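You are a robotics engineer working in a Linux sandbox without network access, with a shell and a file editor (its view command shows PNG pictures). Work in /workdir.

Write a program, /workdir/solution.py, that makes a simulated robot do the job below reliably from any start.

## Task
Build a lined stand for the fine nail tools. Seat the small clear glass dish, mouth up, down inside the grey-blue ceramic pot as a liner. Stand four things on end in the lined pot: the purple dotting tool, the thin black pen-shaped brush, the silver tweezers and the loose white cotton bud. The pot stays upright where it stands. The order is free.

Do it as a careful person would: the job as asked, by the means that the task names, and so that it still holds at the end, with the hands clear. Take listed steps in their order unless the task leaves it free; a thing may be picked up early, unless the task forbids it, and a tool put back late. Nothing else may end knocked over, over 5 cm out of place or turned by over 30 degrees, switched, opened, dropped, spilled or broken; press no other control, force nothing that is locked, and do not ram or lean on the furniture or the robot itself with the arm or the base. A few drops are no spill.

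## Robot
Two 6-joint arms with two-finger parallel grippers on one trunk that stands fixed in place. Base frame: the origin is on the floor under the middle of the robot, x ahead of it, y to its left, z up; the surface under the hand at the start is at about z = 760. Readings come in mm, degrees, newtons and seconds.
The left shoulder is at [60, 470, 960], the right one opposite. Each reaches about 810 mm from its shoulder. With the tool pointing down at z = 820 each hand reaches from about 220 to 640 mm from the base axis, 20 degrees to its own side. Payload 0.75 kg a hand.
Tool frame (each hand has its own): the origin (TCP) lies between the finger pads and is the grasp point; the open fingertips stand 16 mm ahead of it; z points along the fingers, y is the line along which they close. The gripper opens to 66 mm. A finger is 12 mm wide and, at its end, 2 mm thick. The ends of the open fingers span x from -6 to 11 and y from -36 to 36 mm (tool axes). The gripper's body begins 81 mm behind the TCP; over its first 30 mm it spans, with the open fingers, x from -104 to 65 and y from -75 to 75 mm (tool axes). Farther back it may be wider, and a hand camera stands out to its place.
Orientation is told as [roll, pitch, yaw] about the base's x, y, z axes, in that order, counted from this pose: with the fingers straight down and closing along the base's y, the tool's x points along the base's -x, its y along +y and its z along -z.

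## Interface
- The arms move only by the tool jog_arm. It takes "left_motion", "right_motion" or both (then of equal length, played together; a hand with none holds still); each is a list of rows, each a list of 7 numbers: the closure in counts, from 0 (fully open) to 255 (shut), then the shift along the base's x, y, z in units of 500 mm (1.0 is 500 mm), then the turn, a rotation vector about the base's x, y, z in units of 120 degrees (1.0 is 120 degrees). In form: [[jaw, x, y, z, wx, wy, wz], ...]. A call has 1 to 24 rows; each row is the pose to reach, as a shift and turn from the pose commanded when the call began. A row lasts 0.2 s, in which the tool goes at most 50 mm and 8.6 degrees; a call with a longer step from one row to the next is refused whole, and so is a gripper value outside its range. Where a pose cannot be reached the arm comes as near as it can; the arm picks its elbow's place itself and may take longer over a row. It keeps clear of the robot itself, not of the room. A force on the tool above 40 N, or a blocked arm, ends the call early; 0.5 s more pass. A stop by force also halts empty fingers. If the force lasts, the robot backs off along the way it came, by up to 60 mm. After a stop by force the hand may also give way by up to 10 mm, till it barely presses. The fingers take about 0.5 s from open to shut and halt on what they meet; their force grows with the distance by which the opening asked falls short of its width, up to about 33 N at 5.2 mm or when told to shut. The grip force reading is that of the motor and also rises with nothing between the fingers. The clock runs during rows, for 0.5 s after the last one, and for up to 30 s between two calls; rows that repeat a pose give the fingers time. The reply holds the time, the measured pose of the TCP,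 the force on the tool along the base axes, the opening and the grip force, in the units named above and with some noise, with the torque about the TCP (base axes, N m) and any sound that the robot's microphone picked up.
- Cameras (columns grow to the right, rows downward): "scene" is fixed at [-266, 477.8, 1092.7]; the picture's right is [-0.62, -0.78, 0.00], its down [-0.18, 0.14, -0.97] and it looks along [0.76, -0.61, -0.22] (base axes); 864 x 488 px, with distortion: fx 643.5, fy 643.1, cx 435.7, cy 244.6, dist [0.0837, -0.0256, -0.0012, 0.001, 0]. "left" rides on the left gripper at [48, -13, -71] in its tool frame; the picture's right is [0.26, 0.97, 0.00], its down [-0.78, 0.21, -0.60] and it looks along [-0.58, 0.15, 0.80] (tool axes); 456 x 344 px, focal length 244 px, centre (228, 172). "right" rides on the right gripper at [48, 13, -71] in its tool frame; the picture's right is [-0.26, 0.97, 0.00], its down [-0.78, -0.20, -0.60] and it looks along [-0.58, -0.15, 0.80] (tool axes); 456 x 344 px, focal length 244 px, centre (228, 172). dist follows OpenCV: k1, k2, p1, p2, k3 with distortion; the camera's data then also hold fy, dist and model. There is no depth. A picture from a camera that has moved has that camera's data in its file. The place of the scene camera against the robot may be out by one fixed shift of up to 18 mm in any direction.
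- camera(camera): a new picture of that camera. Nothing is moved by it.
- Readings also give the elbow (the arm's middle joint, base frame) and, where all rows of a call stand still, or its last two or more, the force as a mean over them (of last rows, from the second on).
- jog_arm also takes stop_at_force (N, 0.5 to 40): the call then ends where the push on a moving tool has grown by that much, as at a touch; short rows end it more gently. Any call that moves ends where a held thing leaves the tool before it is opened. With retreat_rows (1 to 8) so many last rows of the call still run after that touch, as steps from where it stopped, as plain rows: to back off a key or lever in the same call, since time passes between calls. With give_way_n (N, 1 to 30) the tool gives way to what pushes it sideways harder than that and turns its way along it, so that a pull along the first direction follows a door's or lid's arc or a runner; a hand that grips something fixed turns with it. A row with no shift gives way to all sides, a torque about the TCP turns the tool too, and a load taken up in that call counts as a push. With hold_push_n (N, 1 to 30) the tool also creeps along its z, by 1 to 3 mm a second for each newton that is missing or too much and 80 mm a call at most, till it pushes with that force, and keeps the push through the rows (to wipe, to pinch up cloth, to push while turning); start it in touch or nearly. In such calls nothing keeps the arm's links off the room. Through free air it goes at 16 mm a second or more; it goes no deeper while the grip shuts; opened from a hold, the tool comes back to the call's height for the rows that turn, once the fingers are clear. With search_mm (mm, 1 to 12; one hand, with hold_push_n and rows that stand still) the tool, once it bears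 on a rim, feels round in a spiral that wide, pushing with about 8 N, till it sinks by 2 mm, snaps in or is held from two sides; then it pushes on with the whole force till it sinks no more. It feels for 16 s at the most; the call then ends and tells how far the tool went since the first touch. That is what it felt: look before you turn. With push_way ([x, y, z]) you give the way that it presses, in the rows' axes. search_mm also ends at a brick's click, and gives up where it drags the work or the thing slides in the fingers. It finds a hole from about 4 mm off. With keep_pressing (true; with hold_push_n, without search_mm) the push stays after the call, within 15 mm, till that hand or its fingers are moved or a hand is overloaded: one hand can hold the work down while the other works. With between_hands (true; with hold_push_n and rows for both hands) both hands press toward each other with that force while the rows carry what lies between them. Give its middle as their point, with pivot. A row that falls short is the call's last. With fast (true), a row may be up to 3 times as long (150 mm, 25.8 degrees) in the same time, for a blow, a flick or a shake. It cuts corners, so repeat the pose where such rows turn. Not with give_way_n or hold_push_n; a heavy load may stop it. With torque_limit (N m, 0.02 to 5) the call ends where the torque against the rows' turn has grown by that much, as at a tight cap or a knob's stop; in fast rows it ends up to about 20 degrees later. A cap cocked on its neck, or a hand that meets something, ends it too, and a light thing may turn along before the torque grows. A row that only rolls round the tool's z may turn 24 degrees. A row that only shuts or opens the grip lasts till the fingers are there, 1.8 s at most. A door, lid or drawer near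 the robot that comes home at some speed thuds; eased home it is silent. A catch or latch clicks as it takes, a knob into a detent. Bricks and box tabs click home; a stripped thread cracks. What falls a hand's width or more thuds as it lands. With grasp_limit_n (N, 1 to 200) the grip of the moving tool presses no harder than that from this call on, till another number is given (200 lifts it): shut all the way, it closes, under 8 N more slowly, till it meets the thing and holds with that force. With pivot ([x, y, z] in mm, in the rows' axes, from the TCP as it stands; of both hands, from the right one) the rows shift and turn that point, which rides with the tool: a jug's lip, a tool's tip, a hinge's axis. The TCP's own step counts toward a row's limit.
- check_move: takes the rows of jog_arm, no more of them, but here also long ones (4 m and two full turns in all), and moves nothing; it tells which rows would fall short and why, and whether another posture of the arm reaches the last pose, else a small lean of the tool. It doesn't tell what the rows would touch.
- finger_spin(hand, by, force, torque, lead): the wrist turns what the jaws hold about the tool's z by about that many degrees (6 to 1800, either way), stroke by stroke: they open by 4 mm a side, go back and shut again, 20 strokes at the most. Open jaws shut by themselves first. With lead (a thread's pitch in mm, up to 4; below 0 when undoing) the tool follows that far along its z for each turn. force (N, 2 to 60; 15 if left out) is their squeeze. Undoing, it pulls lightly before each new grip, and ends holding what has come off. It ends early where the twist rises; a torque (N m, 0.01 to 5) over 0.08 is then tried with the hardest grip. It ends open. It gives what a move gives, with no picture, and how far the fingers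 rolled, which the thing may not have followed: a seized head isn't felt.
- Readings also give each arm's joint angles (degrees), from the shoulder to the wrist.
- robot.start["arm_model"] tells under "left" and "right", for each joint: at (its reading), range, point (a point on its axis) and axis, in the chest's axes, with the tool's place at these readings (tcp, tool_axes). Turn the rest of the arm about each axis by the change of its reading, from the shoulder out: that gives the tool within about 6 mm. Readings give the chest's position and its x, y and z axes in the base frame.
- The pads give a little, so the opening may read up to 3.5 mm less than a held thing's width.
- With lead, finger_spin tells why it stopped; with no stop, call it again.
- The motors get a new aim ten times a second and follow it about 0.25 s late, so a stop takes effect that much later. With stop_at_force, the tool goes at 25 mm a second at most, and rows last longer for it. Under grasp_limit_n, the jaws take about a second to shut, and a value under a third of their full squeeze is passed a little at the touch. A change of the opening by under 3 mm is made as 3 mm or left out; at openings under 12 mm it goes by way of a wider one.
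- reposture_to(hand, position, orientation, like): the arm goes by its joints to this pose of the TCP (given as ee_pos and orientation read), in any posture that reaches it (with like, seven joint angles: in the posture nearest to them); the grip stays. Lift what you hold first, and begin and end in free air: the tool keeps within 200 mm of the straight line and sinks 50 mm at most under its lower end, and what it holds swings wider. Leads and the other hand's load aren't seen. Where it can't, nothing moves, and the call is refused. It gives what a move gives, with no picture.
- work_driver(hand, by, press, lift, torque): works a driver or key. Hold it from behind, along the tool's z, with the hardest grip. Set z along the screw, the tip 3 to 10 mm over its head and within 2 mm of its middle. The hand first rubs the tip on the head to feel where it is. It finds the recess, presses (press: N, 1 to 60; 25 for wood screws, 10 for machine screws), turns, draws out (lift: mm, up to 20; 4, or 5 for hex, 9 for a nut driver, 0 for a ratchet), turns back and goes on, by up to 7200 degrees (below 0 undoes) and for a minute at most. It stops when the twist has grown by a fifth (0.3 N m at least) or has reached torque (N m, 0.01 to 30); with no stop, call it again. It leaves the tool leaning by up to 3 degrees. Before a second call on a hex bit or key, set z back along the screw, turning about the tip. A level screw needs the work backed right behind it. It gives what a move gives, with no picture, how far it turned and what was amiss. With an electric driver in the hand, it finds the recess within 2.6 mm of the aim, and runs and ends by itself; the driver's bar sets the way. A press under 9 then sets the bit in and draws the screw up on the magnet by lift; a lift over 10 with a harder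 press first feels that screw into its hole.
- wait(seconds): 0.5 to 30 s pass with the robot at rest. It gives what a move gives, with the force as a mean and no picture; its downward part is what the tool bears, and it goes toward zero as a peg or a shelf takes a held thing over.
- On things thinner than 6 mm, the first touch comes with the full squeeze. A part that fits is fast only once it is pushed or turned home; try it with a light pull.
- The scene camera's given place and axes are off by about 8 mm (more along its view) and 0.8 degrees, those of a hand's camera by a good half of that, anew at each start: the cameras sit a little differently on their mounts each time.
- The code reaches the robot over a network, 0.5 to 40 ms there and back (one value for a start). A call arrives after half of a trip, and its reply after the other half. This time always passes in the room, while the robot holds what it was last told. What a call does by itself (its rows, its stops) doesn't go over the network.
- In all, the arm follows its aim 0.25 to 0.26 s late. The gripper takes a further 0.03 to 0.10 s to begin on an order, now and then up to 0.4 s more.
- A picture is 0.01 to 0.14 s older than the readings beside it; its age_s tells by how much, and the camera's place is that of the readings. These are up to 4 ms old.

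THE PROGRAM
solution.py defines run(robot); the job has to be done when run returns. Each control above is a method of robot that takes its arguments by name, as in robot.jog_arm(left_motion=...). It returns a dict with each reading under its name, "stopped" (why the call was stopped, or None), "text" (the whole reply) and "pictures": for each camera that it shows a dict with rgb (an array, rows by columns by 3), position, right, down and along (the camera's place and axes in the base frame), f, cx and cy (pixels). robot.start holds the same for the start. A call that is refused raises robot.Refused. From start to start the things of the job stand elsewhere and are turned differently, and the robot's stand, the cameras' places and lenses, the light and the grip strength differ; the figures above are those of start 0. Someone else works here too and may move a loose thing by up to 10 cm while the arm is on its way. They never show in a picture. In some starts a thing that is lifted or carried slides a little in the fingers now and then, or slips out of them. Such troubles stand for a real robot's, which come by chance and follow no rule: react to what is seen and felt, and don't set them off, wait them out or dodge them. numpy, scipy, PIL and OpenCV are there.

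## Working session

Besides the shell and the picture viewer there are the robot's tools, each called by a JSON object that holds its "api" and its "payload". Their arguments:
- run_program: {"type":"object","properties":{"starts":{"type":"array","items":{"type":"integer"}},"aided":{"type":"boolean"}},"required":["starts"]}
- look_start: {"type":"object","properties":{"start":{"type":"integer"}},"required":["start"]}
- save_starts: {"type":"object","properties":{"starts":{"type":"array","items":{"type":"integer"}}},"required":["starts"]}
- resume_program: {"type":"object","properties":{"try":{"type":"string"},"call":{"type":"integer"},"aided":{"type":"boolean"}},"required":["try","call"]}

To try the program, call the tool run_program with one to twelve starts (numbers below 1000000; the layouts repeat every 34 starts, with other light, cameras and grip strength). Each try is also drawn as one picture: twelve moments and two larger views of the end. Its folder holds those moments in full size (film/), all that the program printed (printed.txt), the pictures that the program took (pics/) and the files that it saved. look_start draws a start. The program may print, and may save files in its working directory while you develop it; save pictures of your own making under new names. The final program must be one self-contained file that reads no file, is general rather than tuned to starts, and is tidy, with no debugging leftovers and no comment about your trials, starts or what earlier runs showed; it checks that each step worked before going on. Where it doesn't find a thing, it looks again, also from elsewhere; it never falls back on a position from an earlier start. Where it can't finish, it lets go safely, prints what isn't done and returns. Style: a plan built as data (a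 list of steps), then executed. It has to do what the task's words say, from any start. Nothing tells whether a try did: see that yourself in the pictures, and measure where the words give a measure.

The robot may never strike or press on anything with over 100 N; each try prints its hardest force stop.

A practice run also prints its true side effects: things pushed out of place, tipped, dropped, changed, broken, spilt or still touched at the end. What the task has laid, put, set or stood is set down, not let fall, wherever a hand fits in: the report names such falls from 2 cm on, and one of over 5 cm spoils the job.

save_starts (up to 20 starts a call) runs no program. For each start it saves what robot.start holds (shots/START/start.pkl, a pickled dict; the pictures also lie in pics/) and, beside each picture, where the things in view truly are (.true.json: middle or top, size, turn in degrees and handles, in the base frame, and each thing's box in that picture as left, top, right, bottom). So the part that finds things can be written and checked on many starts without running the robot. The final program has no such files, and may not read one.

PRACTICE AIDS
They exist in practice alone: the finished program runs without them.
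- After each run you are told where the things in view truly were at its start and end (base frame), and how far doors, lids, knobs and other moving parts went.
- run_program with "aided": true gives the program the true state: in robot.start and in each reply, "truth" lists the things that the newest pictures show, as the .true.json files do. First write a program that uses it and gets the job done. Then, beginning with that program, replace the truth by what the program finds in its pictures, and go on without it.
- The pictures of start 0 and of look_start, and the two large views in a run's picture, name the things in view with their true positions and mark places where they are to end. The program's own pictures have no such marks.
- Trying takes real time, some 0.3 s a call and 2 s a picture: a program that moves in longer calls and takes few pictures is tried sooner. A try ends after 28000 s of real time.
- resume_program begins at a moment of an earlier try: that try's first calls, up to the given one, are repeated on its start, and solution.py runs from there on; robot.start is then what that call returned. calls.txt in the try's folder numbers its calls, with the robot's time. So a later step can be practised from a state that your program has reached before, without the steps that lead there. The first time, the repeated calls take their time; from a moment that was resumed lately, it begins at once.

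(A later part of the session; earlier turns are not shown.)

```bash
cd /workdir; cat > dev/mont.py <<'E'
import pickle,cv2,numpy as np,sys
def L(s): return pickle.load(open(f'shots/{s}/start.pkl','rb'))
for k,rng in enumerate([range(0,6),range(6,12)]):
    rows=[]
    for s in rng:
        p=L(s)['pictures']
        a=p['scene']['rgb'][144:488]; 
        rows.append(np.hstack([a,p['left']['rgb'],p['right']['rgb']]))
    cv2.imwrite(f'dev/m{k}.png',np.vstack(rows[:4])[:,:,::-1])
E
python3 dev/mont.py
```

```text
(no output)
```

View /workdir/dev/m0.png

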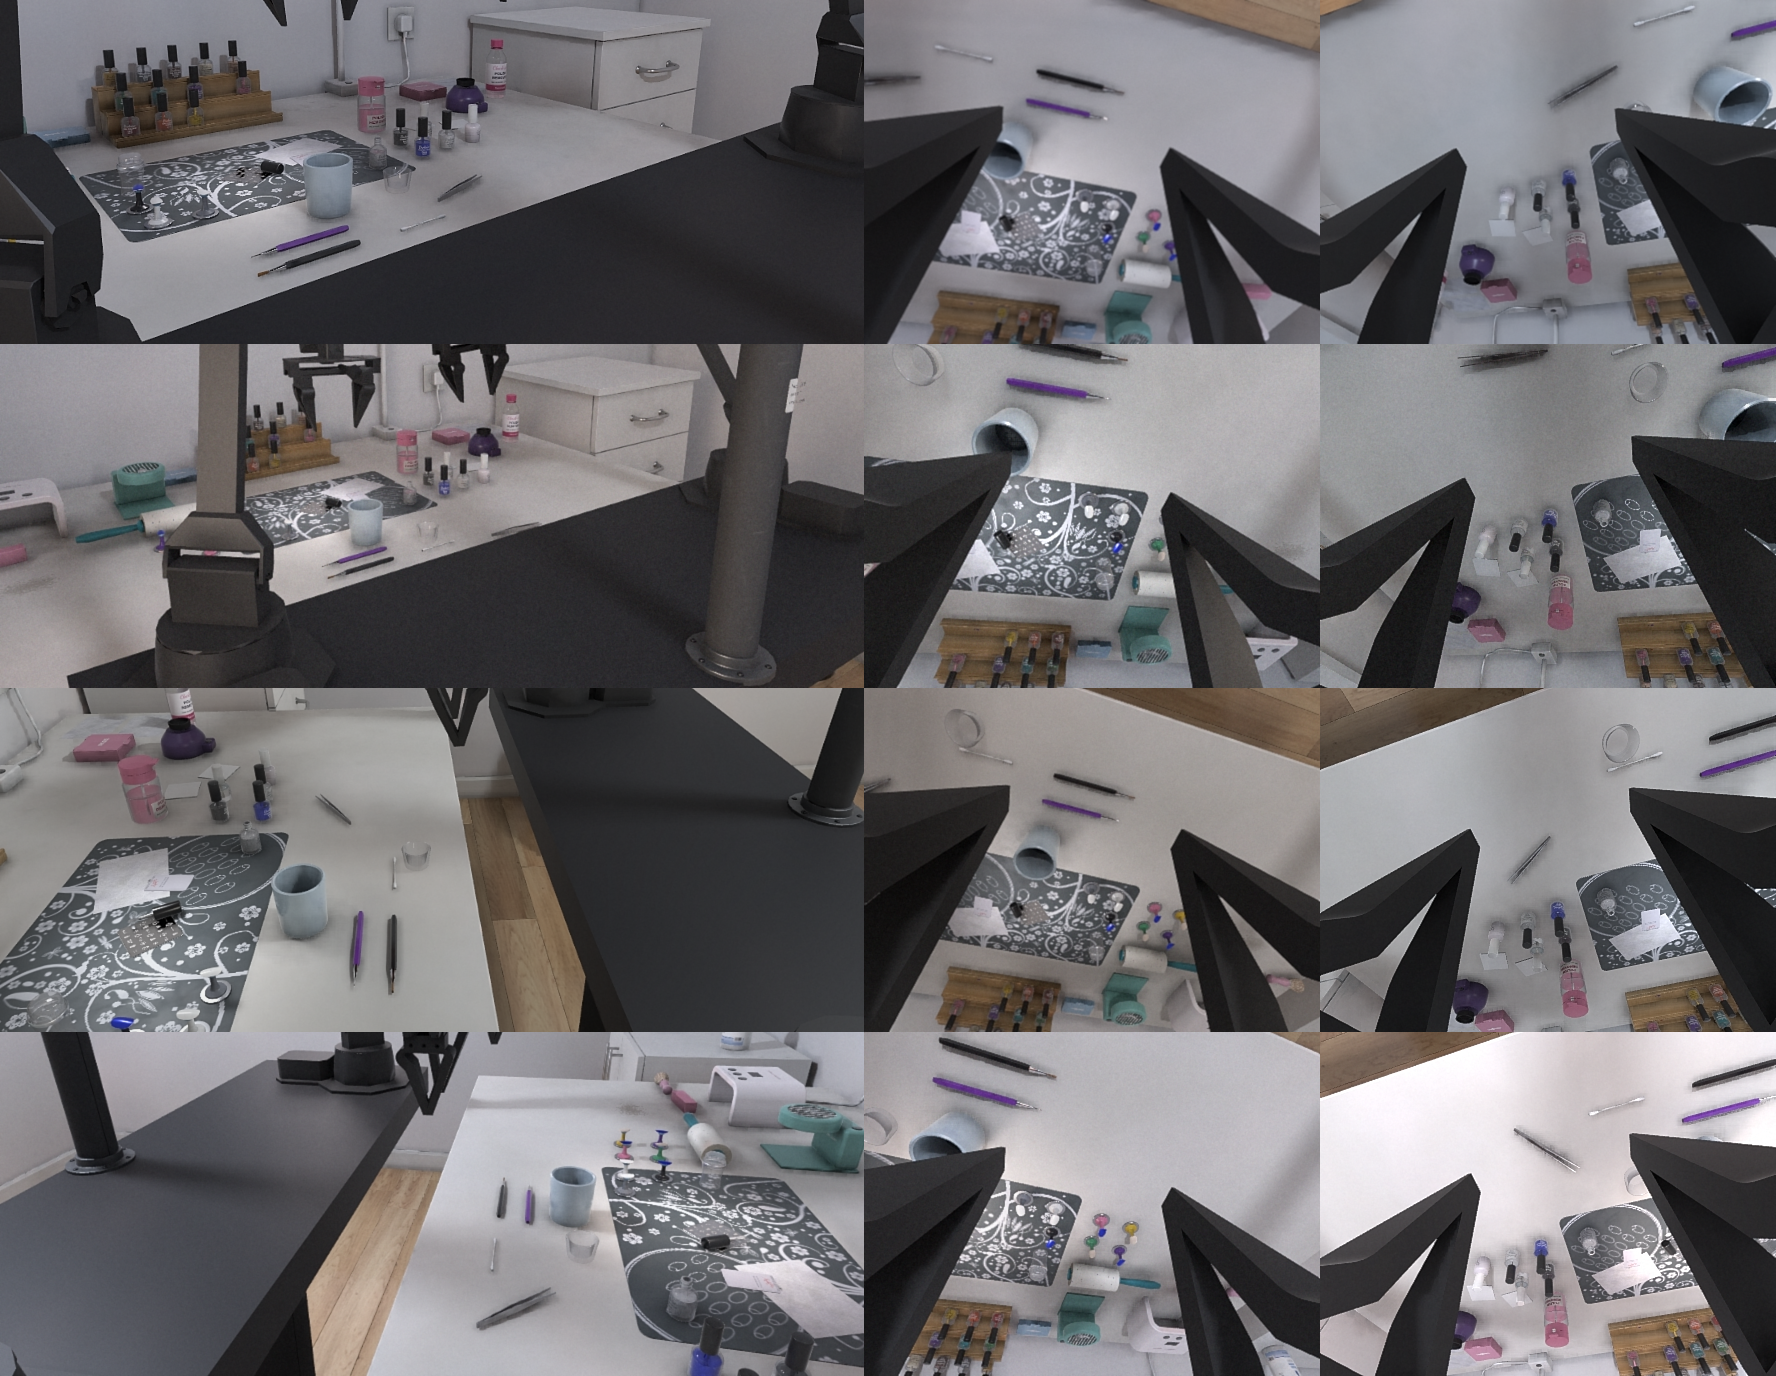

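View /workdir/dev/m1.png

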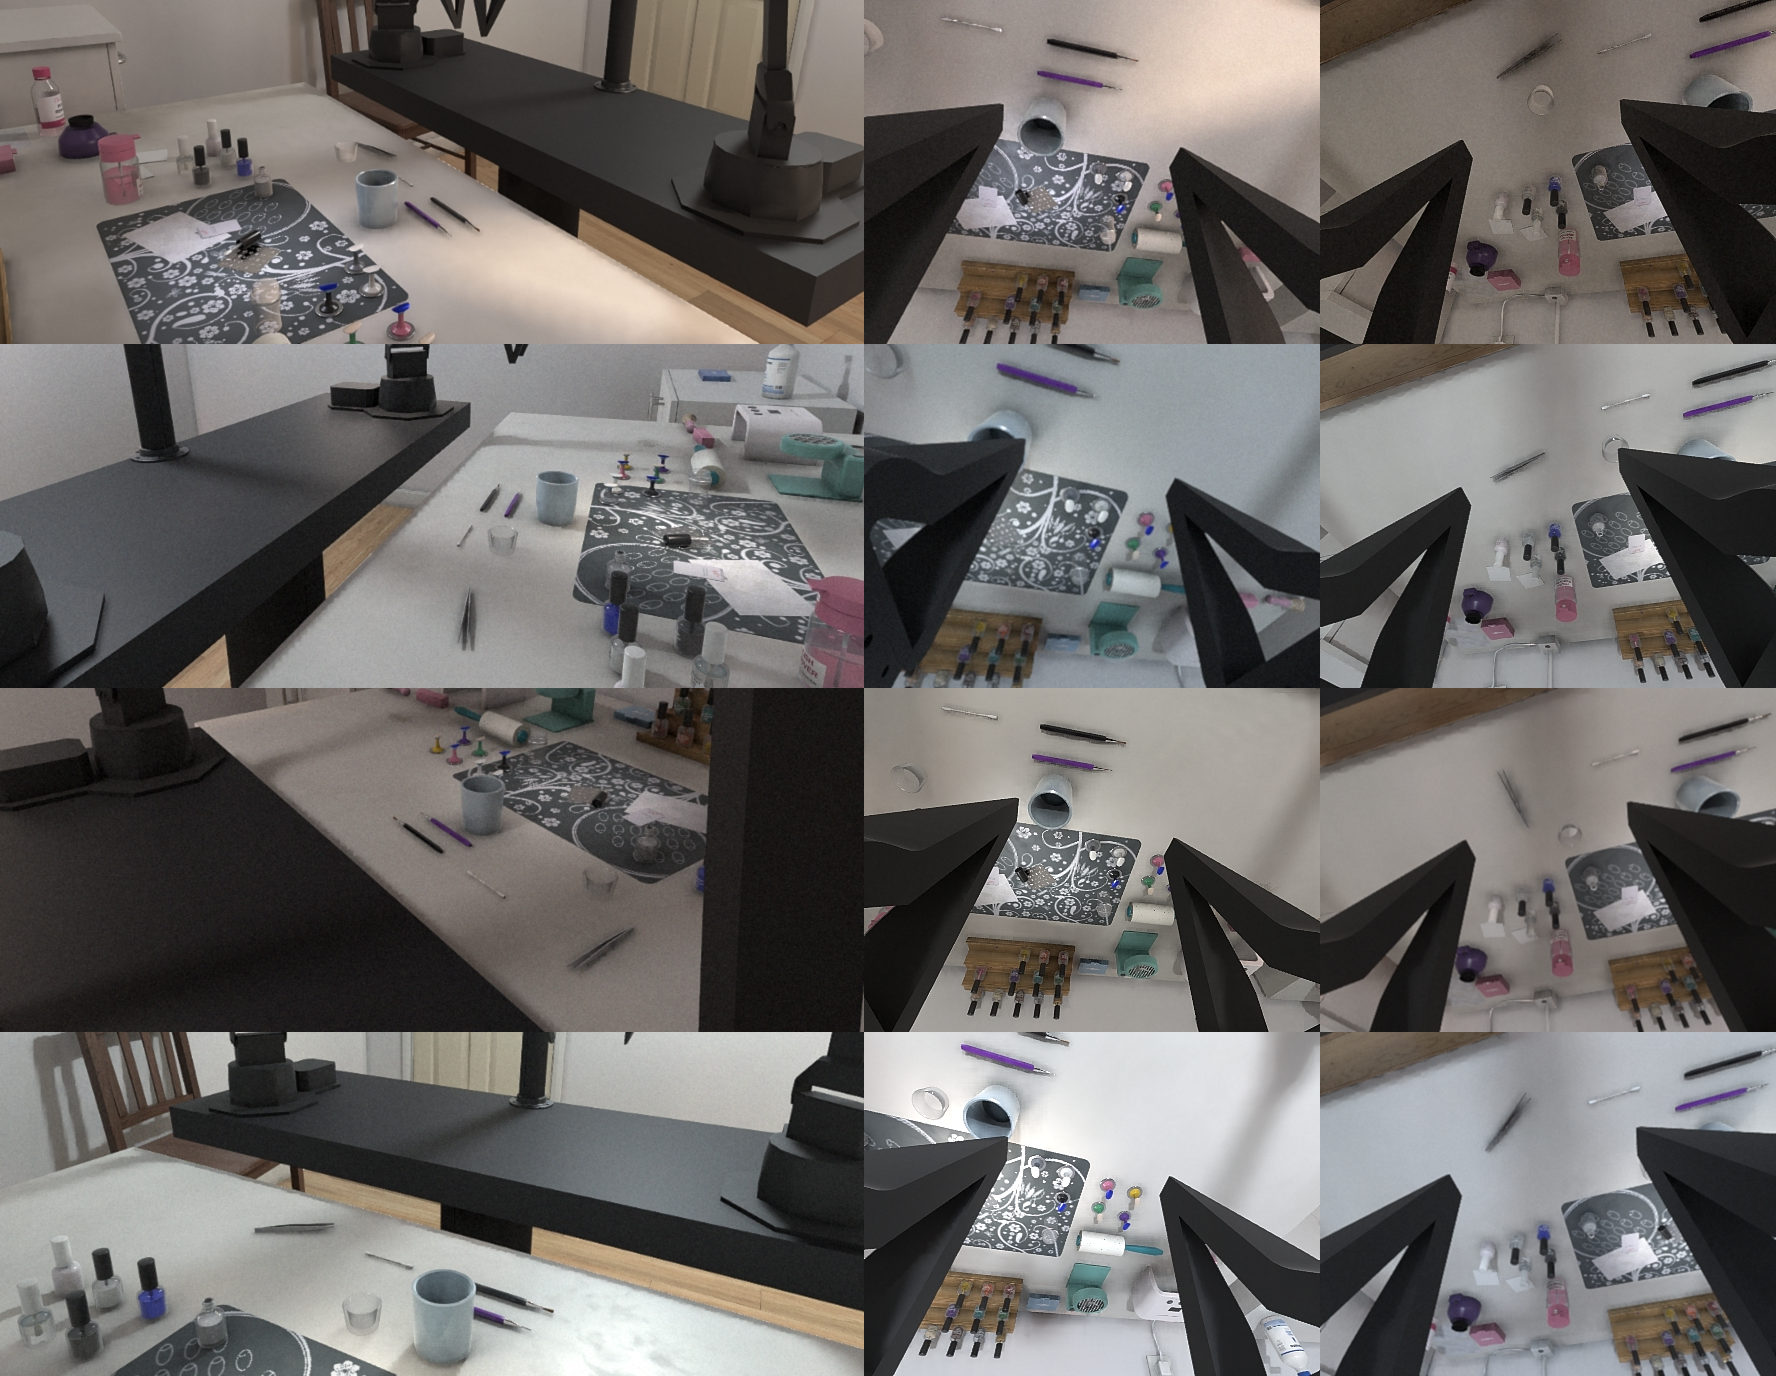

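```bash
cd /workdir; cat > dev/crops.py <<'E'
import pickle,cv2,numpy as np,sys,json
def L(s): return pickle.load(open(f'shots/{s}/start.pkl','rb'))
for name,fn in [('glass dish','dish'),('tool pot','pot'),('decal tweezers','tw'),('cotton bud','bud'),('dotting tool','dot'),('clean-up brush','br')]:
    cs=[]
    for s in range(34):
        T=[t for t in json.load(open(f'shots/{s}/pics/000_scene.true.json'))['things'] if t['name']==name]
        if not T: continue
        b=T[0]['box']; p=L(s)['pictures']['scene']
        d=np.linalg.norm(p['position']-T[0]['centre'])
        cx,cy=(b[0]+b[2])/2,(b[1]+b[3])/2; r=max(b[2]-b[0],b[3]-b[1])*0.65
        M=np.array([[150/r,0,150-cx*150/r],[0,150/r,150-cy*150/r]])
        im=cv2.warpAffine(p['rgb'],M,(300,300),flags=cv2.INTER_CUBIC)
        cv2.putText(im,str(s),(3,15),0,0.5,(255,0,0))
        cs.append((d,im))
    cs.sort(key=lambda a:a[0])
    ims=[c[1] for c in cs[:10]]
    cv2.imwrite(f'dev/c_{fn}.png',np.vstack([np.hstack(ims[:5]),np.hstack(ims[5:10])])[:,:,::-1])
cv2.imwrite('dev/c1.png',np.vstack([cv2.imread(f'dev/c_{f}.png') for f in ['dish','tw']]))
cv2.imwrite('dev/c2.png',np.vstack([cv2.imread(f'dev/c_{f}.png')[:300] for f in ['pot','bud','dot','br']]))
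E
python3 dev/crops.py
```

```text
(no output)
```

View /workdir/dev/c1.png

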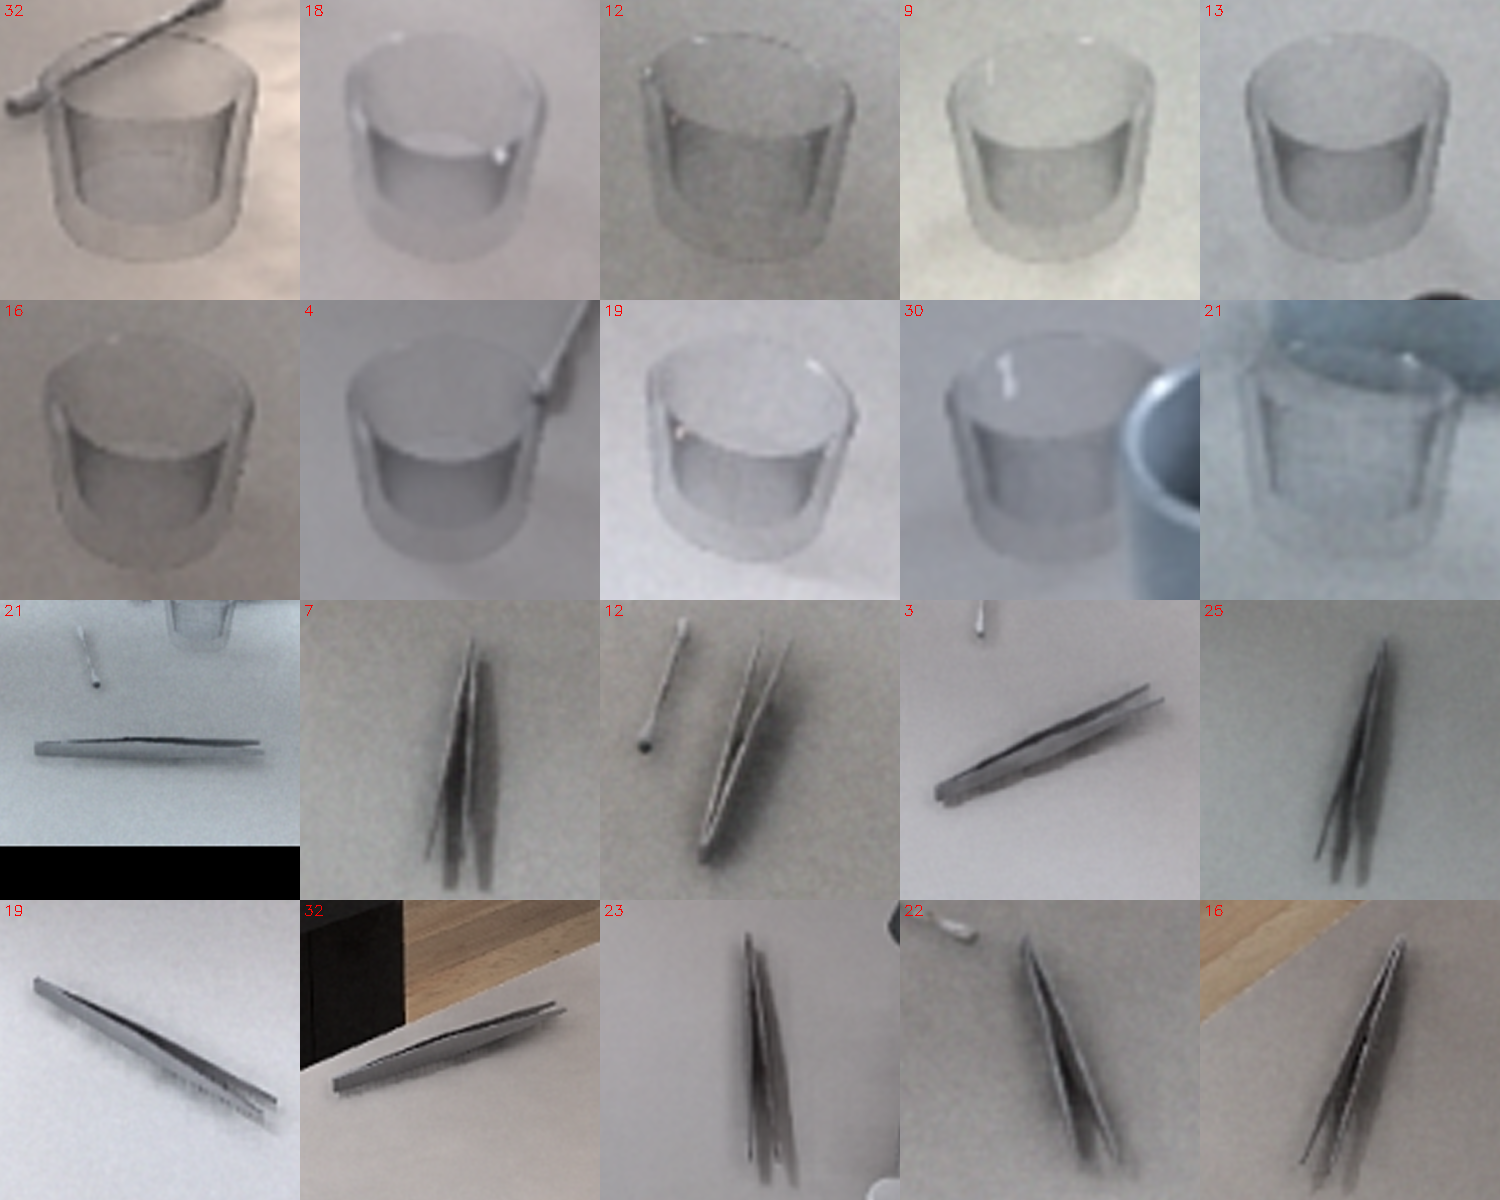

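View /workdir/dev/c2.png

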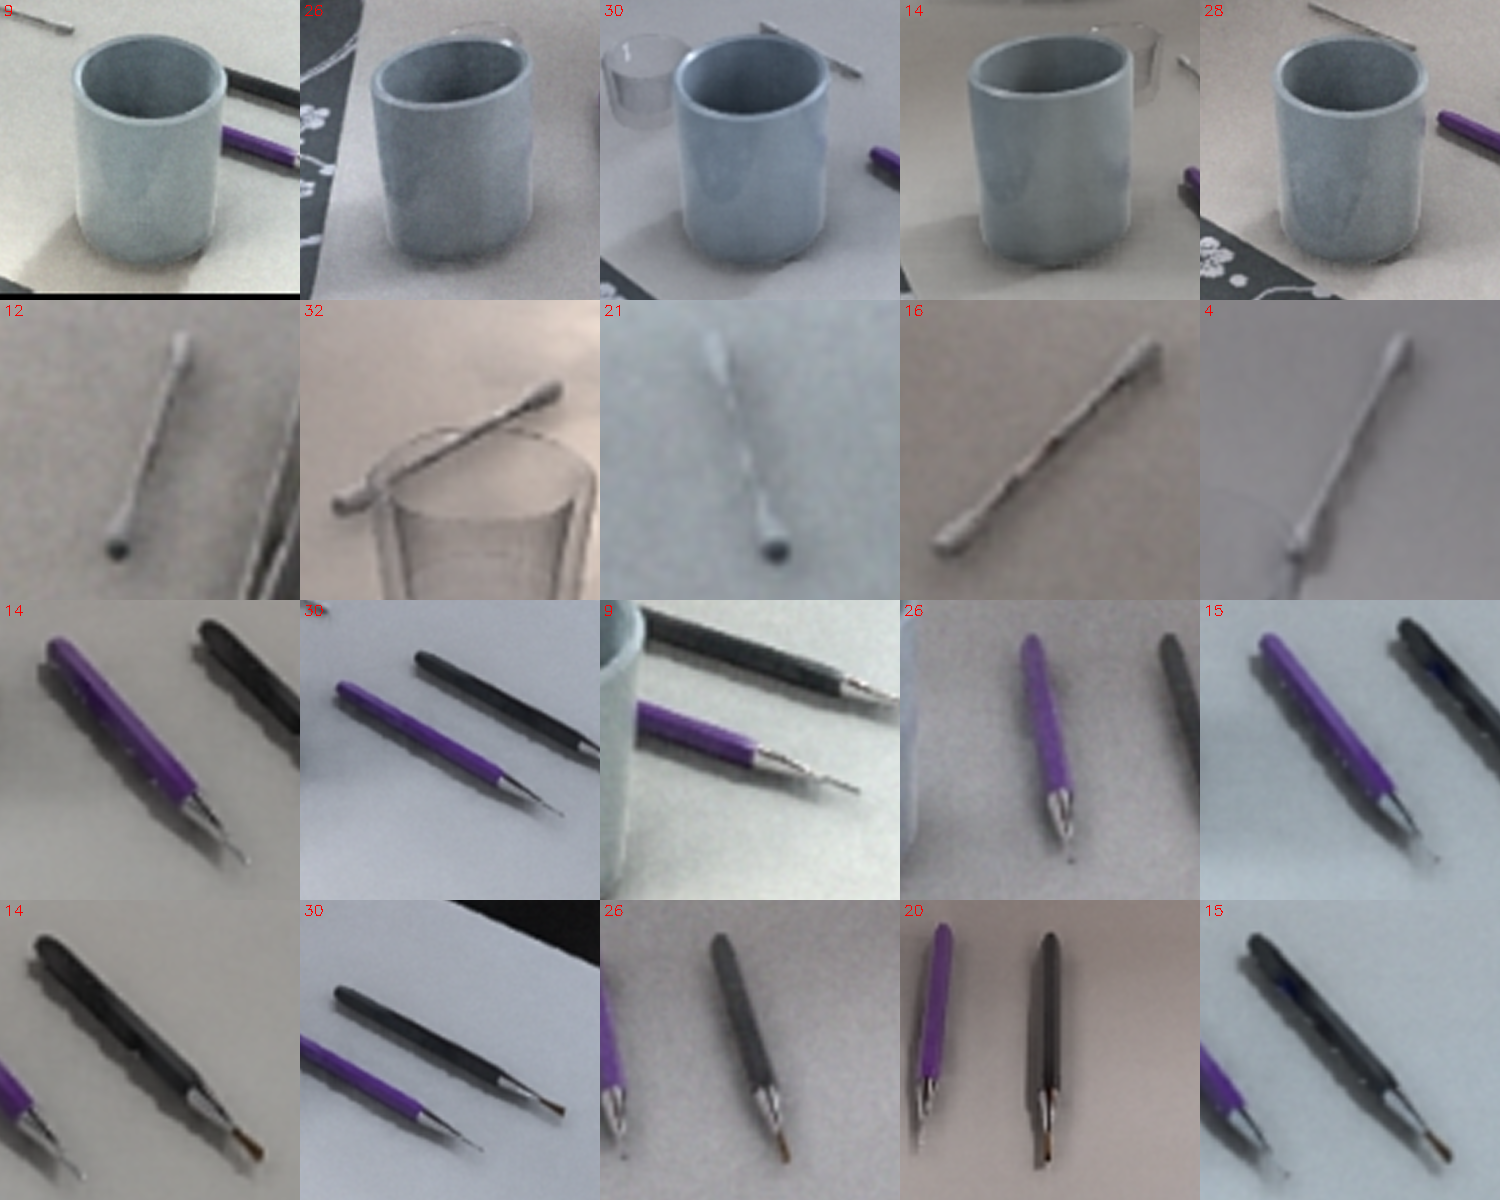

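```bash
cd /workdir; cat shots/26/pics/000_scene.json; cat > dev/base.py <<'E'
import numpy as np, pickle, time, cv2
from scipy.spatial.transform import Rotation as Rot
R0=np.diag([-1.,1,-1])
def rpy2R(o): return Rot.from_euler('xyz',o,degrees=True).as_matrix()@R0
def R2rpy(R): return Rot.from_matrix(R@R0).as_euler('xyz',degrees=True)
def rv(v): return Rot.from_rotvec(np.radians(v)).as_matrix()
def logR(R): return np.degrees(Rot.from_matrix(R).as_rotvec())
class Bot:
    def __init__(s,robot):
        s.r=robot; s.last=robot.start; s.jaw={'left':0,'right':0}; s.log=[]
        s.cmd={h:s.pose(h) for h in s.jaw}
    def pose(s,h): return np.array(s.last[h+'_ee_pos']),rpy2R(s.last[h+'_orientation'])
    def rel(s,h,dp=(0,0,0),dr=(0,0,0),jaw=None,step=40,rstep=8,hold=0,**kw):
        dp=np.array(dp,float);dr=np.array(dr,float)
        if jaw is not None: s.jaw[h]=jaw
        n=int(max(1,np.ceil(np.linalg.norm(dp)/step),np.ceil(np.linalg.norm(dr)/rstep)))
        if n+hold>24:
            s.rel(h,dp/2,dr/2,None,step,rstep,0,**kw); return s.rel(h,dp/2,dr/2,None,step,rstep,hold,**kw)
        rows=[[s.jaw[h],*(dp*k/n/500),*(dr*k/n/120)] for k in list(range(1,n+1))+[n]*hold]
        rows=[[float(x) for x in r] for r in rows]
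        t=time.time()
        s.last=s.r.jog_arm(**{h+'_motion':rows},**kw)
        s.cmd[h]=(s.cmd[h][0]+dp,rv(dr)@s.cmd[h][1])
        p,R=s.pose(h)
        print(h,'t %.1f real %.1f'%(s.last['time'],time.time()-t),'pos',p,'err',np.round(p-s.cmd[h][0],1),np.round(logR(R@s.cmd[h][1].T),1),'F',s.last[h+'_ft_force'],'w',s.last[h+'_grip_width'],s.last[h+'_gripper_force'],s.last['stopped'])
        return s.last
    def goto(s,h,p,R,**kw):
        p0,Rr=s.pose(h)
        return s.rel(h,np.array(p)-p0,logR(R@Rr.T),**kw)
    def snap(s,c,tag=''):
        t=time.time()
        r=s.r.camera(camera=c); pic=dict(r['pictures'][c])
        s.log.append(dict(tag=tag,cam=c,pic=pic,read={k:v for k,v in s.last.items() if k not in('pictures','text')},truth=r.get('truth')))
        print('snap',c,tag,'real %.1f'%(time.time()-t))
        return pic
    def save(s): pickle.dump(s.log,open('log.pkl','wb'))
E
cat dev/base.py - > solution.py <<'E'
def run(robot):
    b=Bot(robot)
    print(type(robot),[a for a in dir(robot) if not a.startswith('_')])
    r=b.rel('left',(0,0,0))
    print(r['text']); print(r.keys(), list(r['pictures'].keys()))
    r=robot.camera(camera='left'); print(r['text'],r.keys())
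    sc=robot.start['pictures']['scene']
    P=sc['position']+sc['along']*230+np.array([0,0,-15])
    az=np.degrees(np.arctan2(sc['along'][1],sc['along'][0]))
    el=np.degrees(np.arcsin(sc['along'][2]))
    print(P,az,el)
    for k,yaw in enumerate([az,az+90]):
        R=rv([0,0,yaw])@R0
        b.goto('left',P,R,hold=2)
        b.goto('left',P,R,hold=2)
        b.snap('scene','open');b.snap('left','open')
        b.rel('left',jaw=255,hold=3)
        b.snap('scene','shut');b.snap('left','shut')
        b.rel('left',jaw=0,hold=3)
    for j in [40,80,128,160,200,220,235,245,255,220,200,128]:
        b.rel('left',jaw=j,hold=2)
    for d in [1,1,1,1,1,1,-1,-1,-1,-1,-1,-1]: b.rel('left',(d,0,0),hold=1)
    for d in [1,1,1,1,1,1,-1,-1,-1,-1,-1,-1]: b.rel('left',(0,d,0),hold=1)
    for d in [1,1,1,1,1,1,-1,-1,-1,-1,-1,-1]: b.rel('left',(0,0,d),hold=1)
    print(robot.check_move(left_motion=[[0,0.5,0,0,0,0,0],[0,1.5,0,0,0,0,0]]))
    b.save()
E
```

```text
{"position": [442.1, 648.2, 1101.5], "right": [-0.9714, 0.2373, 0.0], "down": [0.0537, 0.2198, -0.9741], "along": [-0.2311, -0.9463, -0.2262], "f": 556.7, "cx": 435.7, "cy": 244.6, "fy": 556.4, "dist": [0.0837, -0.0256, -0.0012, 0.001, 0], "model": "radial", "age_s": 0.111}
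```

{"api": "run_program", "payload": {"starts": [26], "aided": true}}

```text
start 26: the program ran to its end; ended at 67 s after 67 calls; force stops 0; side effects: none; picture: runs/003_start26/film.png
truly, at the start (base frame, mm): glass dish middle [443.0, -24.0, 774.0], turned 3.0 degrees; tool pot middle [451.0, 90.0, 795.0], turned -25.0 degrees; dotting tool middle [383.0, 57.0, 764.0], turned -90.0 degrees; clean-up brush middle [340.0, 67.0, 764.0], turned -90.0 degrees; decal tweezers middle [394.0, -179.0, 765.0], turned -35.0 degrees; cotton bud middle [340.0, -90.0, 762.0], turned 0.0 degrees; tweezers arm middle [391.0, -172.0, 764.0], turned to -0.0 degrees (shut 0.0, open 4.0); polish brush cap middle [555.0, -255.0, 798.0], turned -115.0 degrees; silver stamping polish middle [555.0, -165.0, 785.0], turned -80.0 degrees; blue stamping polish middle [555.0, -255.0, 783.0], turned -115.0 degrees; polish brush cap middle [565.0, -315.0, 798.0], turned -101.0 degrees; polish brush cap middle [625.0, -260.0, 798.0], turned -87.0 degrees; white stamping polish middle [565.0, -315.0, 783.0], turned -101.0 degrees; polish brush cap middle [570.0, -380.0, 798.0], turned -59.0 degrees; polish brush cap middle [641.0, -15.0, 770.0], turned 32.0 degrees; black stamping polish middle [625.0, -260.0, 783.0], turned -87.0 degrees
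truly, at the end (base frame, mm): glass dish middle [443.0, -24.0, 774.0], turned 3.0 degrees; tool pot middle [451.0, 90.0, 795.0], turned -25.0 degrees; dotting tool middle [383.0, 57.0, 764.0], turned -90.0 degrees; clean-up brush middle [340.0, 67.0, 764.0], turned -90.0 degrees; decal tweezers middle [394.0, -179.0, 765.0], turned -35.0 degrees; cotton bud middle [340.0, -90.0, 762.0], turned 0.0 degrees; tweezers arm middle [391.0, -172.0, 764.0], turned to -0.0 degrees (shut 0.0, open 4.0); polish brush cap middle [555.0, -255.0, 798.0], turned -115.0 degrees; silver stamping polish middle [555.0, -165.0, 785.0], turned -80.0 degrees; practice nail on the yellow stand middle [555.0, 315.0, 777.0], turned -68.0 degrees; blue stamping polish middle [555.0, -255.0, 783.0], turned -115.0 degrees; practice nail on the pink stand middle [550.0, 255.0, 777.0], turned -86.0 degrees; polish brush cap middle [565.0, -315.0, 798.0], turned -101.0 degrees; polish brush cap middle [625.0, -260.0, 798.0], turned -87.0 degrees; white stamping polish middle [565.0, -315.0, 783.0], turned -101.0 degrees; polish brush cap middle [570.0, -380.0, 798.0], turned -59.0 degrees
truly, parts that move: tweezers arm turns from 0 (shut) to 4 (open) degrees: -0 at the start, -0 to -0 on the way, -0 at the end
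rt by 41.0 mm and 0.0 degrees; no clear posture reaches the last pose from here)', 'truth': [{'name': 'glass dish', 'centre': [443.0, -24.0, 774.0], 'size': [42.0, 41.0, 28.0], 'yaw': 3.0, 'tilt': 0, 'foot_top_z': [760.0, 788.0]}, {'name': 'tool pot', 'centre': [451.0, 90.0, 795.0], 'size': [64.0, 62.0, 70.0], 'yaw': -25.0, 'tilt': 0, 'foot_top_z': [760.0, 830.0]}, {'name': 'dotting tool', 'centre': [383.0, 57.0, 764.0], 'size': [7.0, 8.0, 125.0], 'yaw': -90.0, 'tilt': 90, 'foot_top_z': [760.0, 767.0]}, {'name': 'clean-up brush', 'centre': [340.0, 67.0, 764.0], 'size': [7.0, 8.0, 125.0], 'yaw': -90.0, 'tilt': 90, 'foot_top_z': [760.0, 767.0]}, {'name': 'decal tweezers', 'centre': [394.0, -179.0, 765.0], 'size': [110.0, 5.0, 9.0], 'yaw': -35.0, 'tilt': 2, 'foot_top_z': [758.0, 771.0]}, {'name': 'cotton bud', 'centre': [340.0, -90.0, 762.0], 'size': [4.0, 5.0, 74.0], 'yaw': 0.0, 'tilt': 90, 'foot_top_z': [760.0, 764.0]}, {'name': 'tweezers arm', 'centre': [391.0, -172.0, 764.0], 'moves': 'turns', 'axis': [0.02, -0.02, -1.0], 'pivot': [350.0, -146.0, 758.0], 'now': -0.0, 'shut_open': [0.0, 4.0]}, {'name': 'polish brush cap', 'centre': [555.0, -255.0, 798.0], 'size': [16.0, 16.0, 61.0], 'yaw': -115.0, 'tilt': 0, 'foot_top_z': [767.0, 828.0]}, {'name': 'silver stamping polish', 'centre': [555.0, -165.0, 785.0], 'size': [28.0, 28.0, 47.0], 'yaw': -80.0, 'tilt': 0, 'foot_top_z': [761.0, 808.0]}, {'name': 'practice nail on the yellow stand', 'centre': [555.0, 315.0, 777.0], 'size': [32.0, 32.0, 33.0], 'yaw': -68.0, 'tilt': 0, 'foot_top_z': [760.0, 793.0]}, {'name': 'blue stamping polish', 'centre': [555.0, -255.0, 783.0], 'size': [28.0, 28.0, 47.0], 'yaw': -115.0, 'tilt': 0, 'foot_top_z': [760.0, 807.0]}, {'name': 'practice nail on the pink stand', 'centre': [550.0, 255.0, 777.0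], 'size': [32.0, 32.0, 33.0], 'yaw': -86.0, 'tilt': 0, 'foot_top_z': [760.0, 793.0]}, {'name': 'polish brush cap', 'centre': [565.0, -315.0, 798.0], 'size': [16.0, 16.0, 61.0], 'yaw': -101.0, 'tilt': 0, 'foot_top_z': [767.0, 828.0]}, {'name': 'polish brush cap', 'centre': [625.0, -260.0, 798.0], 'size': [16.0, 16.0, 61.0], 'yaw': -87.0, 'tilt': 0, 'foot_top_z': [767.0, 828.0]}, {'name': 'white stamping polish', 'centre': [565.0, -315.0, 783.0], 'size': [28.0, 28.0, 47.0], 'yaw': -101.0, 'tilt': 0, 'foot_top_z': [760.0, 807.0]}, {'name': 'polish brush cap', 'centre': [570.0, -380.0, 798.0], 'size': [16.0, 16.0, 61.0], 'yaw': -59.0, 'tilt': 0, 'foot_top_z': [767.0, 828.0]}], 'pictures': {}}
```

```bash
cd /workdir; ls runs/003_start26 runs/003_start26/pics | head -60; cut -c1-260 runs/003_start26/printed.txt
```

```text
runs/003_start26:
calls.txt
film
film.png
log.pkl
pics
printed.txt
solution.py

runs/003_start26/pics:
000_left.json
000_left.png
000_right.json
000_right.png
000_scene.json
000_scene.png
002_left.json
002_left.png
006_scene.json
006_scene.png
007_left.json
007_left.png
009_scene.json
009_scene.png
010_left.json
010_left.png
015_scene.json
015_scene.png
016_left.json
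016_left.png
018_scene.json
018_scene.png
019_left.json
019_left.png
<class '__main__.Robot'> ['Refused', 'start']
left t 0.7 real 1.3 pos [ 265.1  118.9 1081.8] err [0. 0. 0.] [0. 0. 0.] F [3.6, -5.0, 4.6] w 65.9 0.0 None
time: 0.7
left_ee_pos: [265.1, 118.9, 1081.8]
left_orientation: [0.6, 0.2, 0.0]
left_ft_force: [3.6, -5.0, 4.6]
left_mean force: [2.66, -3.6, 3.51]
left_wrist_torque: [0.37, 0.27, -0.04]
left_grip_width: 65.9
left_gripper_force: 0.0
left_joint angles: [59.7, 10.1, 0.0, 73.0, -0.1, 97.6, 59.7]
left_elbow: [115.9, 373.9, 1245.0]
right_ee_pos: [330.7, -126.8, 1016.1]
right_orientation: [-0.5, 0.3, 0.1]
right_ft_force: [-0.9, -1.4, -2.0]
right_mean force: [-0.93, -1.09, -1.24]
right_wrist_torque: [0.27, -0.15, 0.01]
right_grip_width: 65.9
right_gripper_force: 0.1
right_joint angles: [51.8, 16.0, 0.0, 77.1, 0.0, 87.6, 51.6]
right_elbow: [147.1, -360.1, 1232.1]
left joints allow a turn about the tool's z of: [230.0, -110.0]
chest position: [0.0, -0.1, 959.9]
chest axes: [[1.0, 0.0, 0.0], [0.0, 1.0, 0.0], [0.0, 0.0, 1.0]]
dict_keys(['stopped', 'text', 'time', 'left_ee_pos', 'left_orientation', 'left_ft_force', 'left_mean force', 'left_wrist_torque', 'left_grip_width', 'left_gripper_force', 'left_joint angles', 'left_elbow', 'right_ee_pos', 'right_orientation', 'right_ft_force',
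taken dict_keys(['stopped', 'text', 'taken', 'truth', 'pictures'])
[ 388.947  430.551 1034.474] -103.72382528812473 -13.073452508869552
left t 4.3 real 4.3 pos [ 382.2  430.5 1038.6] err [-6.7 -0.1  4.1] [-0.2  2.2 -0.1] F [-11.9, -0.1, -3.6] w 65.9 0.1 None
left t 5.5 real 1.3 pos [ 392.7  431.3 1037.7] err [-3.   0.7  7.4] [-0.1  1.6 -0.3] F [-0.2, 0.9, 5.4] w 65.9 0.1 None
snap scene open real 2.4
snap left open real 0.8
left t 7.3 real 2.0 pos [ 392.8  431.3 1037.2] err [-2.9  0.7  6.9] [-0.1  1.6 -0.3] F [0.7, 0.9, 6.1] w 0.0 24.1 None
snap scene shut real 1.6
snap left shut real 0.6
left t 9.1 real 2.0 pos [ 392.8  431.2 1036.7] err [-2.9  0.6  6.4] [-0.1  1.6 -0.3] F [0.9, 0.3, 5.5] w 65.9 0.0 None
left t 12.4 real 4.0 pos [ 391.5  431.8 1034.4] err [-0.3  1.8  6.3] [-1.3 -0.2 -0.2] F [0.4, 1.6, 3.8] w 65.9 0.1 None
left t 13.6 real 2.3 pos [ 390.5  431.4 1032.9] err [1.2 2.7 4.7] [-0.9  0.  -0.2] F [5.7, 0.5, 4.4] w 65.9 0.1 None
snap scene open real 1.7
snap left open real 0.8
left t 15.4 real 1.9 pos [ 389.6  431.3 1031.6] err [0.3 2.6 3.4] [-1.   0.2 -0.2] F [4.8, 0.2, 5.0] w 0.0 26.1 None
snap scene shut real 1.9
snap left shut real 0.6
left t 17.2 real 2.0 pos [ 389.4  431.2 1031.3] err [0.1 2.5 3.1] [-0.9  0.3 -0.2] F [0.8, 1.3, 2.4] w 65.9 0.1 None
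left t 18.5 real 1.6 pos [ 389.3  431.1 1031.2] err [0.  2.4 3. ] [-0.9  0.3  0.2] F [-0.7, 0.9, -1.2] w 56.1 0.2 None
left t 19.9 real 1.7 pos [ 389.2  431.1 1031.1] err [-0.1  2.4  2.9] [-0.9  0.4  0.2] F [-1.1, 0.3, -1.3] w 44.9 0.1 None
left t 21.0 real 1.3 pos [ 389.1  431.1 1031.1] err [-0.2  2.4  2.9] [-0.9  0.4  0.2] F [-1.7, 0.4, -1.2] w 33.0 0.1 None
left t 22.3 real 2.5 pos [ 389.2  431.  1031. ] err [-0.1  2.3  2.8] [-0.9  0.4  0.2] F [-2.2, 0.0, -1.7] w 25.0 0.1 None
left t 23.6 real 1.5 pos [ 389.1  431.  1030.8] err [-0.2  2.3  2.6] [-0.9  0.4  0.2] F [6.8, -0.5, 6.1] w 14.1 0.0 None
left t 25.0 real 1.4 pos [ 389.   431.1 1030.6] err [-0.3  2.4  2.4] [-0.9  0.4  0.2] F [6.3, -0.8, 5.6] w 10.1 0.0 None
left t 26.5 real 1.8 pos [ 388.6  431.3 1030.5] err [-0.7  2.6  2.3] [-0.9  0.5  0.2] F [6.8, -0.6, 5.5] w 5.9 0.1 None
left t 28.1 real 3.0 pos [ 388.5  431.3 1030.3] err [-0.8  2.6  2.1] [-0.9  0.5  0.2] F [-0.2, -0.8, 0.1] w 2.3 0.0 None
left t 29.3 real 1.4 pos [ 388.5  431.3 1030.3] err [-0.8  2.6  2.1] [-0.9  0.5  0.2] F [0.3, 0.4, 1.1] w 0.0 26.0 None
left t 30.6 real 1.7 pos [ 388.6  431.3 1030.3] err [-0.7  2.6  2.1] [-0.9  0.5  0.2] F [-0.1, 0.1, 0.9] w 10.1 0.0 None
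left t 31.9 real 1.7 pos [ 388.6  431.3 1030.3] err [-0.7  2.6  2.1] [-0.9  0.5  0.2] F [0.7, -0.9, 1.2] w 14.1 0.1 None
left t 33.3 real 2.5 pos [ 388.6  431.3 1030.3] err [-0.7  2.6  2.1] [-0.9  0.5  0.2] F [-0.4, 0.2, 1.2] w 33.0 0.0 None
left t 34.2 real 1.1 pos [ 388.6  431.3 1030.2] err [-1.7  2.6  2. ] [-0.9  0.5  0.2] F [0.2, -0.6, 0.5] w 33.0 0.0 None
left t 35.1 real 1.0 pos [ 388.7  431.3 1030.3] err [-2.6  2.6  2.1] [-0.9  0.4  0.2] F [-4.0, 1.6, -1.4] w 33.0 0.1 None
left t 36.1 real 1.1 pos [ 388.8  431.3 1030.4] err [-3.5  2.6  2.2] [-0.9  0.4  0.2] F [-9.4, 0.9, -4.7] w 33.0 0.1 None
left t 37.0 real 1.1 pos [ 389.4  431.  1030.7] err [-3.9  2.3  2.5] [-0.9  0.3  0.2] F [-13.7, 2.4, -7.6] w 33.0 0.0 None
left t 37.9 real 2.0 pos [ 391.1  430.9 1031. ] err [-3.2  2.2  2.8] [-0.9  0.3  0.2] F [-13.9, 2.3, -8.2] w 33.0 0.1 None
left t 38.9 real 1.3 pos [ 391.5  430.6 1030.3] err [-3.8  1.9  2.1] [-0.9  0.4  0.2] F [-13.2, 2.1, -6.7] w 33.0 0.0 None
left t 39.8 real 1.0 pos [ 391.7  430.6 1030.4] err [-2.6  1.9  2.2] [-0.9  0.4  0.2] F [-5.8, 1.4, -2.0] w 33.0 0.0 None
left t 40.7 real 1.1 pos [ 391.8  430.6 1030.5] err [-1.5  1.9  2.3] [-0.9  0.3  0.2] F [-1.1, -0.1, 0.1] w 33.0 0.0 None
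left t 41.7 real 1.0 pos [ 391.7  430.5 1030.5] err [-0.6  1.8  2.3] [-0.9  0.4  0.2] F [4.1, 0.3, 1.9] w 33.0 0.2 None
left t 42.6 real 1.0 pos [ 391.6  430.5 1030.4] err [0.3 1.8 2.2] [-0.9  0.4  0.2] F [5.6, 0.4, 1.6] w 33.0 0.1 None
left t 43.5 real 2.1 pos [ 391.4  430.4 1030.3] err [1.1 1.7 2.1] [-0.9  0.4  0.2] F [11.0, -0.6, 4.3] w 33.0 0.1 None
left t 44.5 real 1.0 pos [ 390.9  430.5 1029.9] err [1.6 1.8 1.7] [-1.   0.5  0.2] F [11.8, -0.5, 5.0] w 33.0 0.2 None
left t 45.4 real 1.1 pos [ 390.2  430.5 1029.2] err [0.9 0.8 1. ] [-1.   0.6  0.2] F [11.5, -1.0, 5.7] w 33.0 0.0 None
left t 46.3 real 1.2 pos [ 390.   431.  1029.1] err [0.7 0.3 0.9] [-1.   0.7  0.1] F [12.1, -2.0, 3.9] w 33.0 0.0 None
left t 47.2 real 1.1 pos [ 389.5  431.9 1028.1] err [ 0.2  0.2 -0.1] [-0.9  0.9  0.1] F [12.8, -2.7, 5.5] w 33.0 0.0 None
left t 48.2 real 1.1 pos [ 389.5  433.4 1027.7] err [ 0.2  0.7 -0.5] [-0.9  0.9  0.2] F [10.8, -3.0, 5.3] w 33.0 0.0 None
left t 49.1 real 1.8 pos [ 389.1  434.  1027.6] err [-0.2  0.3 -0.6] [-0.9  0.9  0.2] F [8.3, -2.1, 2.6] w 33.0 0.1 None
left t 50.0 real 1.1 pos [ 389.2  435.  1027.7] err [-0.1  0.3 -0.5] [-0.9  0.9  0.2] F [9.1, -2.0, 2.8] w 33.0 0.0 None
left t 51.0 real 1.1 pos [ 389.1  435.  1027.7] err [-0.2  1.3 -0.5] [-0.9  0.9  0.2] F [10.4, -1.9, 2.6] w 33.0 0.1 None
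left t 51.9 real 1.2 pos [ 388.9  435.  1027.6] err [-0.4  2.3 -0.6] [-0.9  0.9  0.2] F [6.5, -0.2, 0.5] w 33.0 0.1 None
left t 52.8 real 1.2 pos [ 388.8  434.4 1027.8] err [-0.5  2.7 -0.4] [-0.9  0.9  0.2] F [7.7, 0.0, 1.5] w 33.0 0.0 None
left t 53.8 real 1.0 pos [ 388.6  432.4 1027.7] err [-0.7  1.7 -0.5] [-0.9  0.9  0.1] F [8.3, 0.8, 1.0] w 33.0 0.1 None
left t 54.7 real 1.9 pos [ 388.5  432.3 1027.7] err [-0.8  2.6 -0.5] [-0.9  0.9  0.1] F [6.8, 0.5, 1.4] w 33.0 0.2 None
left t 55.6 real 1.0 pos [ 388.5  431.4 1027.7] err [-0.8  2.7 -0.5] [-0.9  0.9  0.1] F [1.5, 1.3, -1.9] w 33.0 0.0 None
left t 56.6 real 1.1 pos [ 388.6  431.3 1027.8] err [-0.7  2.6 -1.4] [-0.9  0.9  0.1] F [-1.8, 0.8, -4.9] w 33.0 0.2 None
left t 57.5 real 1.2 pos [ 388.   430.6 1028. ] err [-1.3  1.9 -2.2] [-0.9  1.   0.1] F [-3.6, 1.6, -6.3] w 33.0 0.0 None
left t 58.4 real 1.0 pos [ 387.5  430.7 1028.4] err [-1.8  2.  -2.8] [-0.9  1.1  0.1] F [-6.2, 0.4, -10.1] w 33.0 0.0 None
left t 59.4 real 1.1 pos [ 387.8  430.7 1028.7] err [-1.5  2.  -3.5] [-0.9  1.1  0.1] F [-4.4, 0.5, -7.9] w 33.0 0.0 None
left t 60.3 real 2.0 pos [ 387.9  430.6 1030. ] err [-1.4  1.9 -3.2] [-0.9  1.   0.1] F [-7.2, 1.1, -10.0] w 33.0 0.0 None
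left t 61.2 real 1.0 pos [ 387.5  430.6 1030.4] err [-1.8  1.9 -3.8] [-0.9  1.1  0.1] F [-5.1, 0.8, -8.5] w 33.0 0.1 None
left t 62.2 real 1.2 pos [ 387.8  430.6 1030.6] err [-1.5  1.9 -2.6] [-0.9  1.1  0.1] F [-5.2, 0.9, -8.4] w 33.0 0.0 None
left t 63.1 real 1.1 pos [ 387.9  430.6 1030.9] err [-1.4  1.9 -1.3] [-0.9  1.   0.1] F [-4.5, 1.0, -5.8] w 33.0 0.1 None
left t 64.0 real 1.3 pos [ 388.1  430.6 1031. ] err [-1.2  1.9 -0.2] [-0.9  1.   0.1] F [0.5, -1.3, 0.7] w 33.0 0.1 None
left t 65.0 real 1.1 pos [ 388.9  430.6 1031.1] err [-0.4  1.9  0.9] [-0.9  0.8  0.1] F [4.5, 0.1, 2.5] w 33.0 0.0 None
left t 65.9 real 1.7 pos [ 388.9  430.6 1031.1] err [-0.4  1.9  1.9] [-0.9  0.8  0.1] F [3.3, -0.3, 1.8] w 33.0 0.0 None
left t 66.8 real 1.2 pos [ 389.4  430.5 1031. ] err [0.1 1.8 2.8] [-1.   0.6  0.1] F [7.1, 0.6, 5.8] w 33.0 0.1 None
{'stopped': None, 'text': 'left hand would fall short: row 1, 2 (row 1: the arm is stretched; short by 41.0 mm and 0.0 degrees; no clear posture reaches the last pose from here)', 'left hand would fall short': 'row 1, 2 (row 1: the arm is stretched; short by 4
```

```bash
cd /workdir; python3 -c "
import cv2,numpy as np
d='runs/003_start26/pics/'
a=[cv2.imread(d+f'{k:03d}_scene.png') for k in (6,9,15,18)]
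cv2.imwrite('dev/v.png',np.vstack([np.hstack(a[:2]),np.hstack(a[2:])]))
a=[cv2.resize(cv2.imread(d+f'{k:03d}_left.png'),None,fx=2,fy=2,interpolation=cv2.INTER_CUBIC) for k in (7,10,16,19)]
cv2.imwrite('dev/v2.png',np.vstack([np.hstack(a[:2]),np.hstack(a[2:])]))
"
```

```text
(no output)
```

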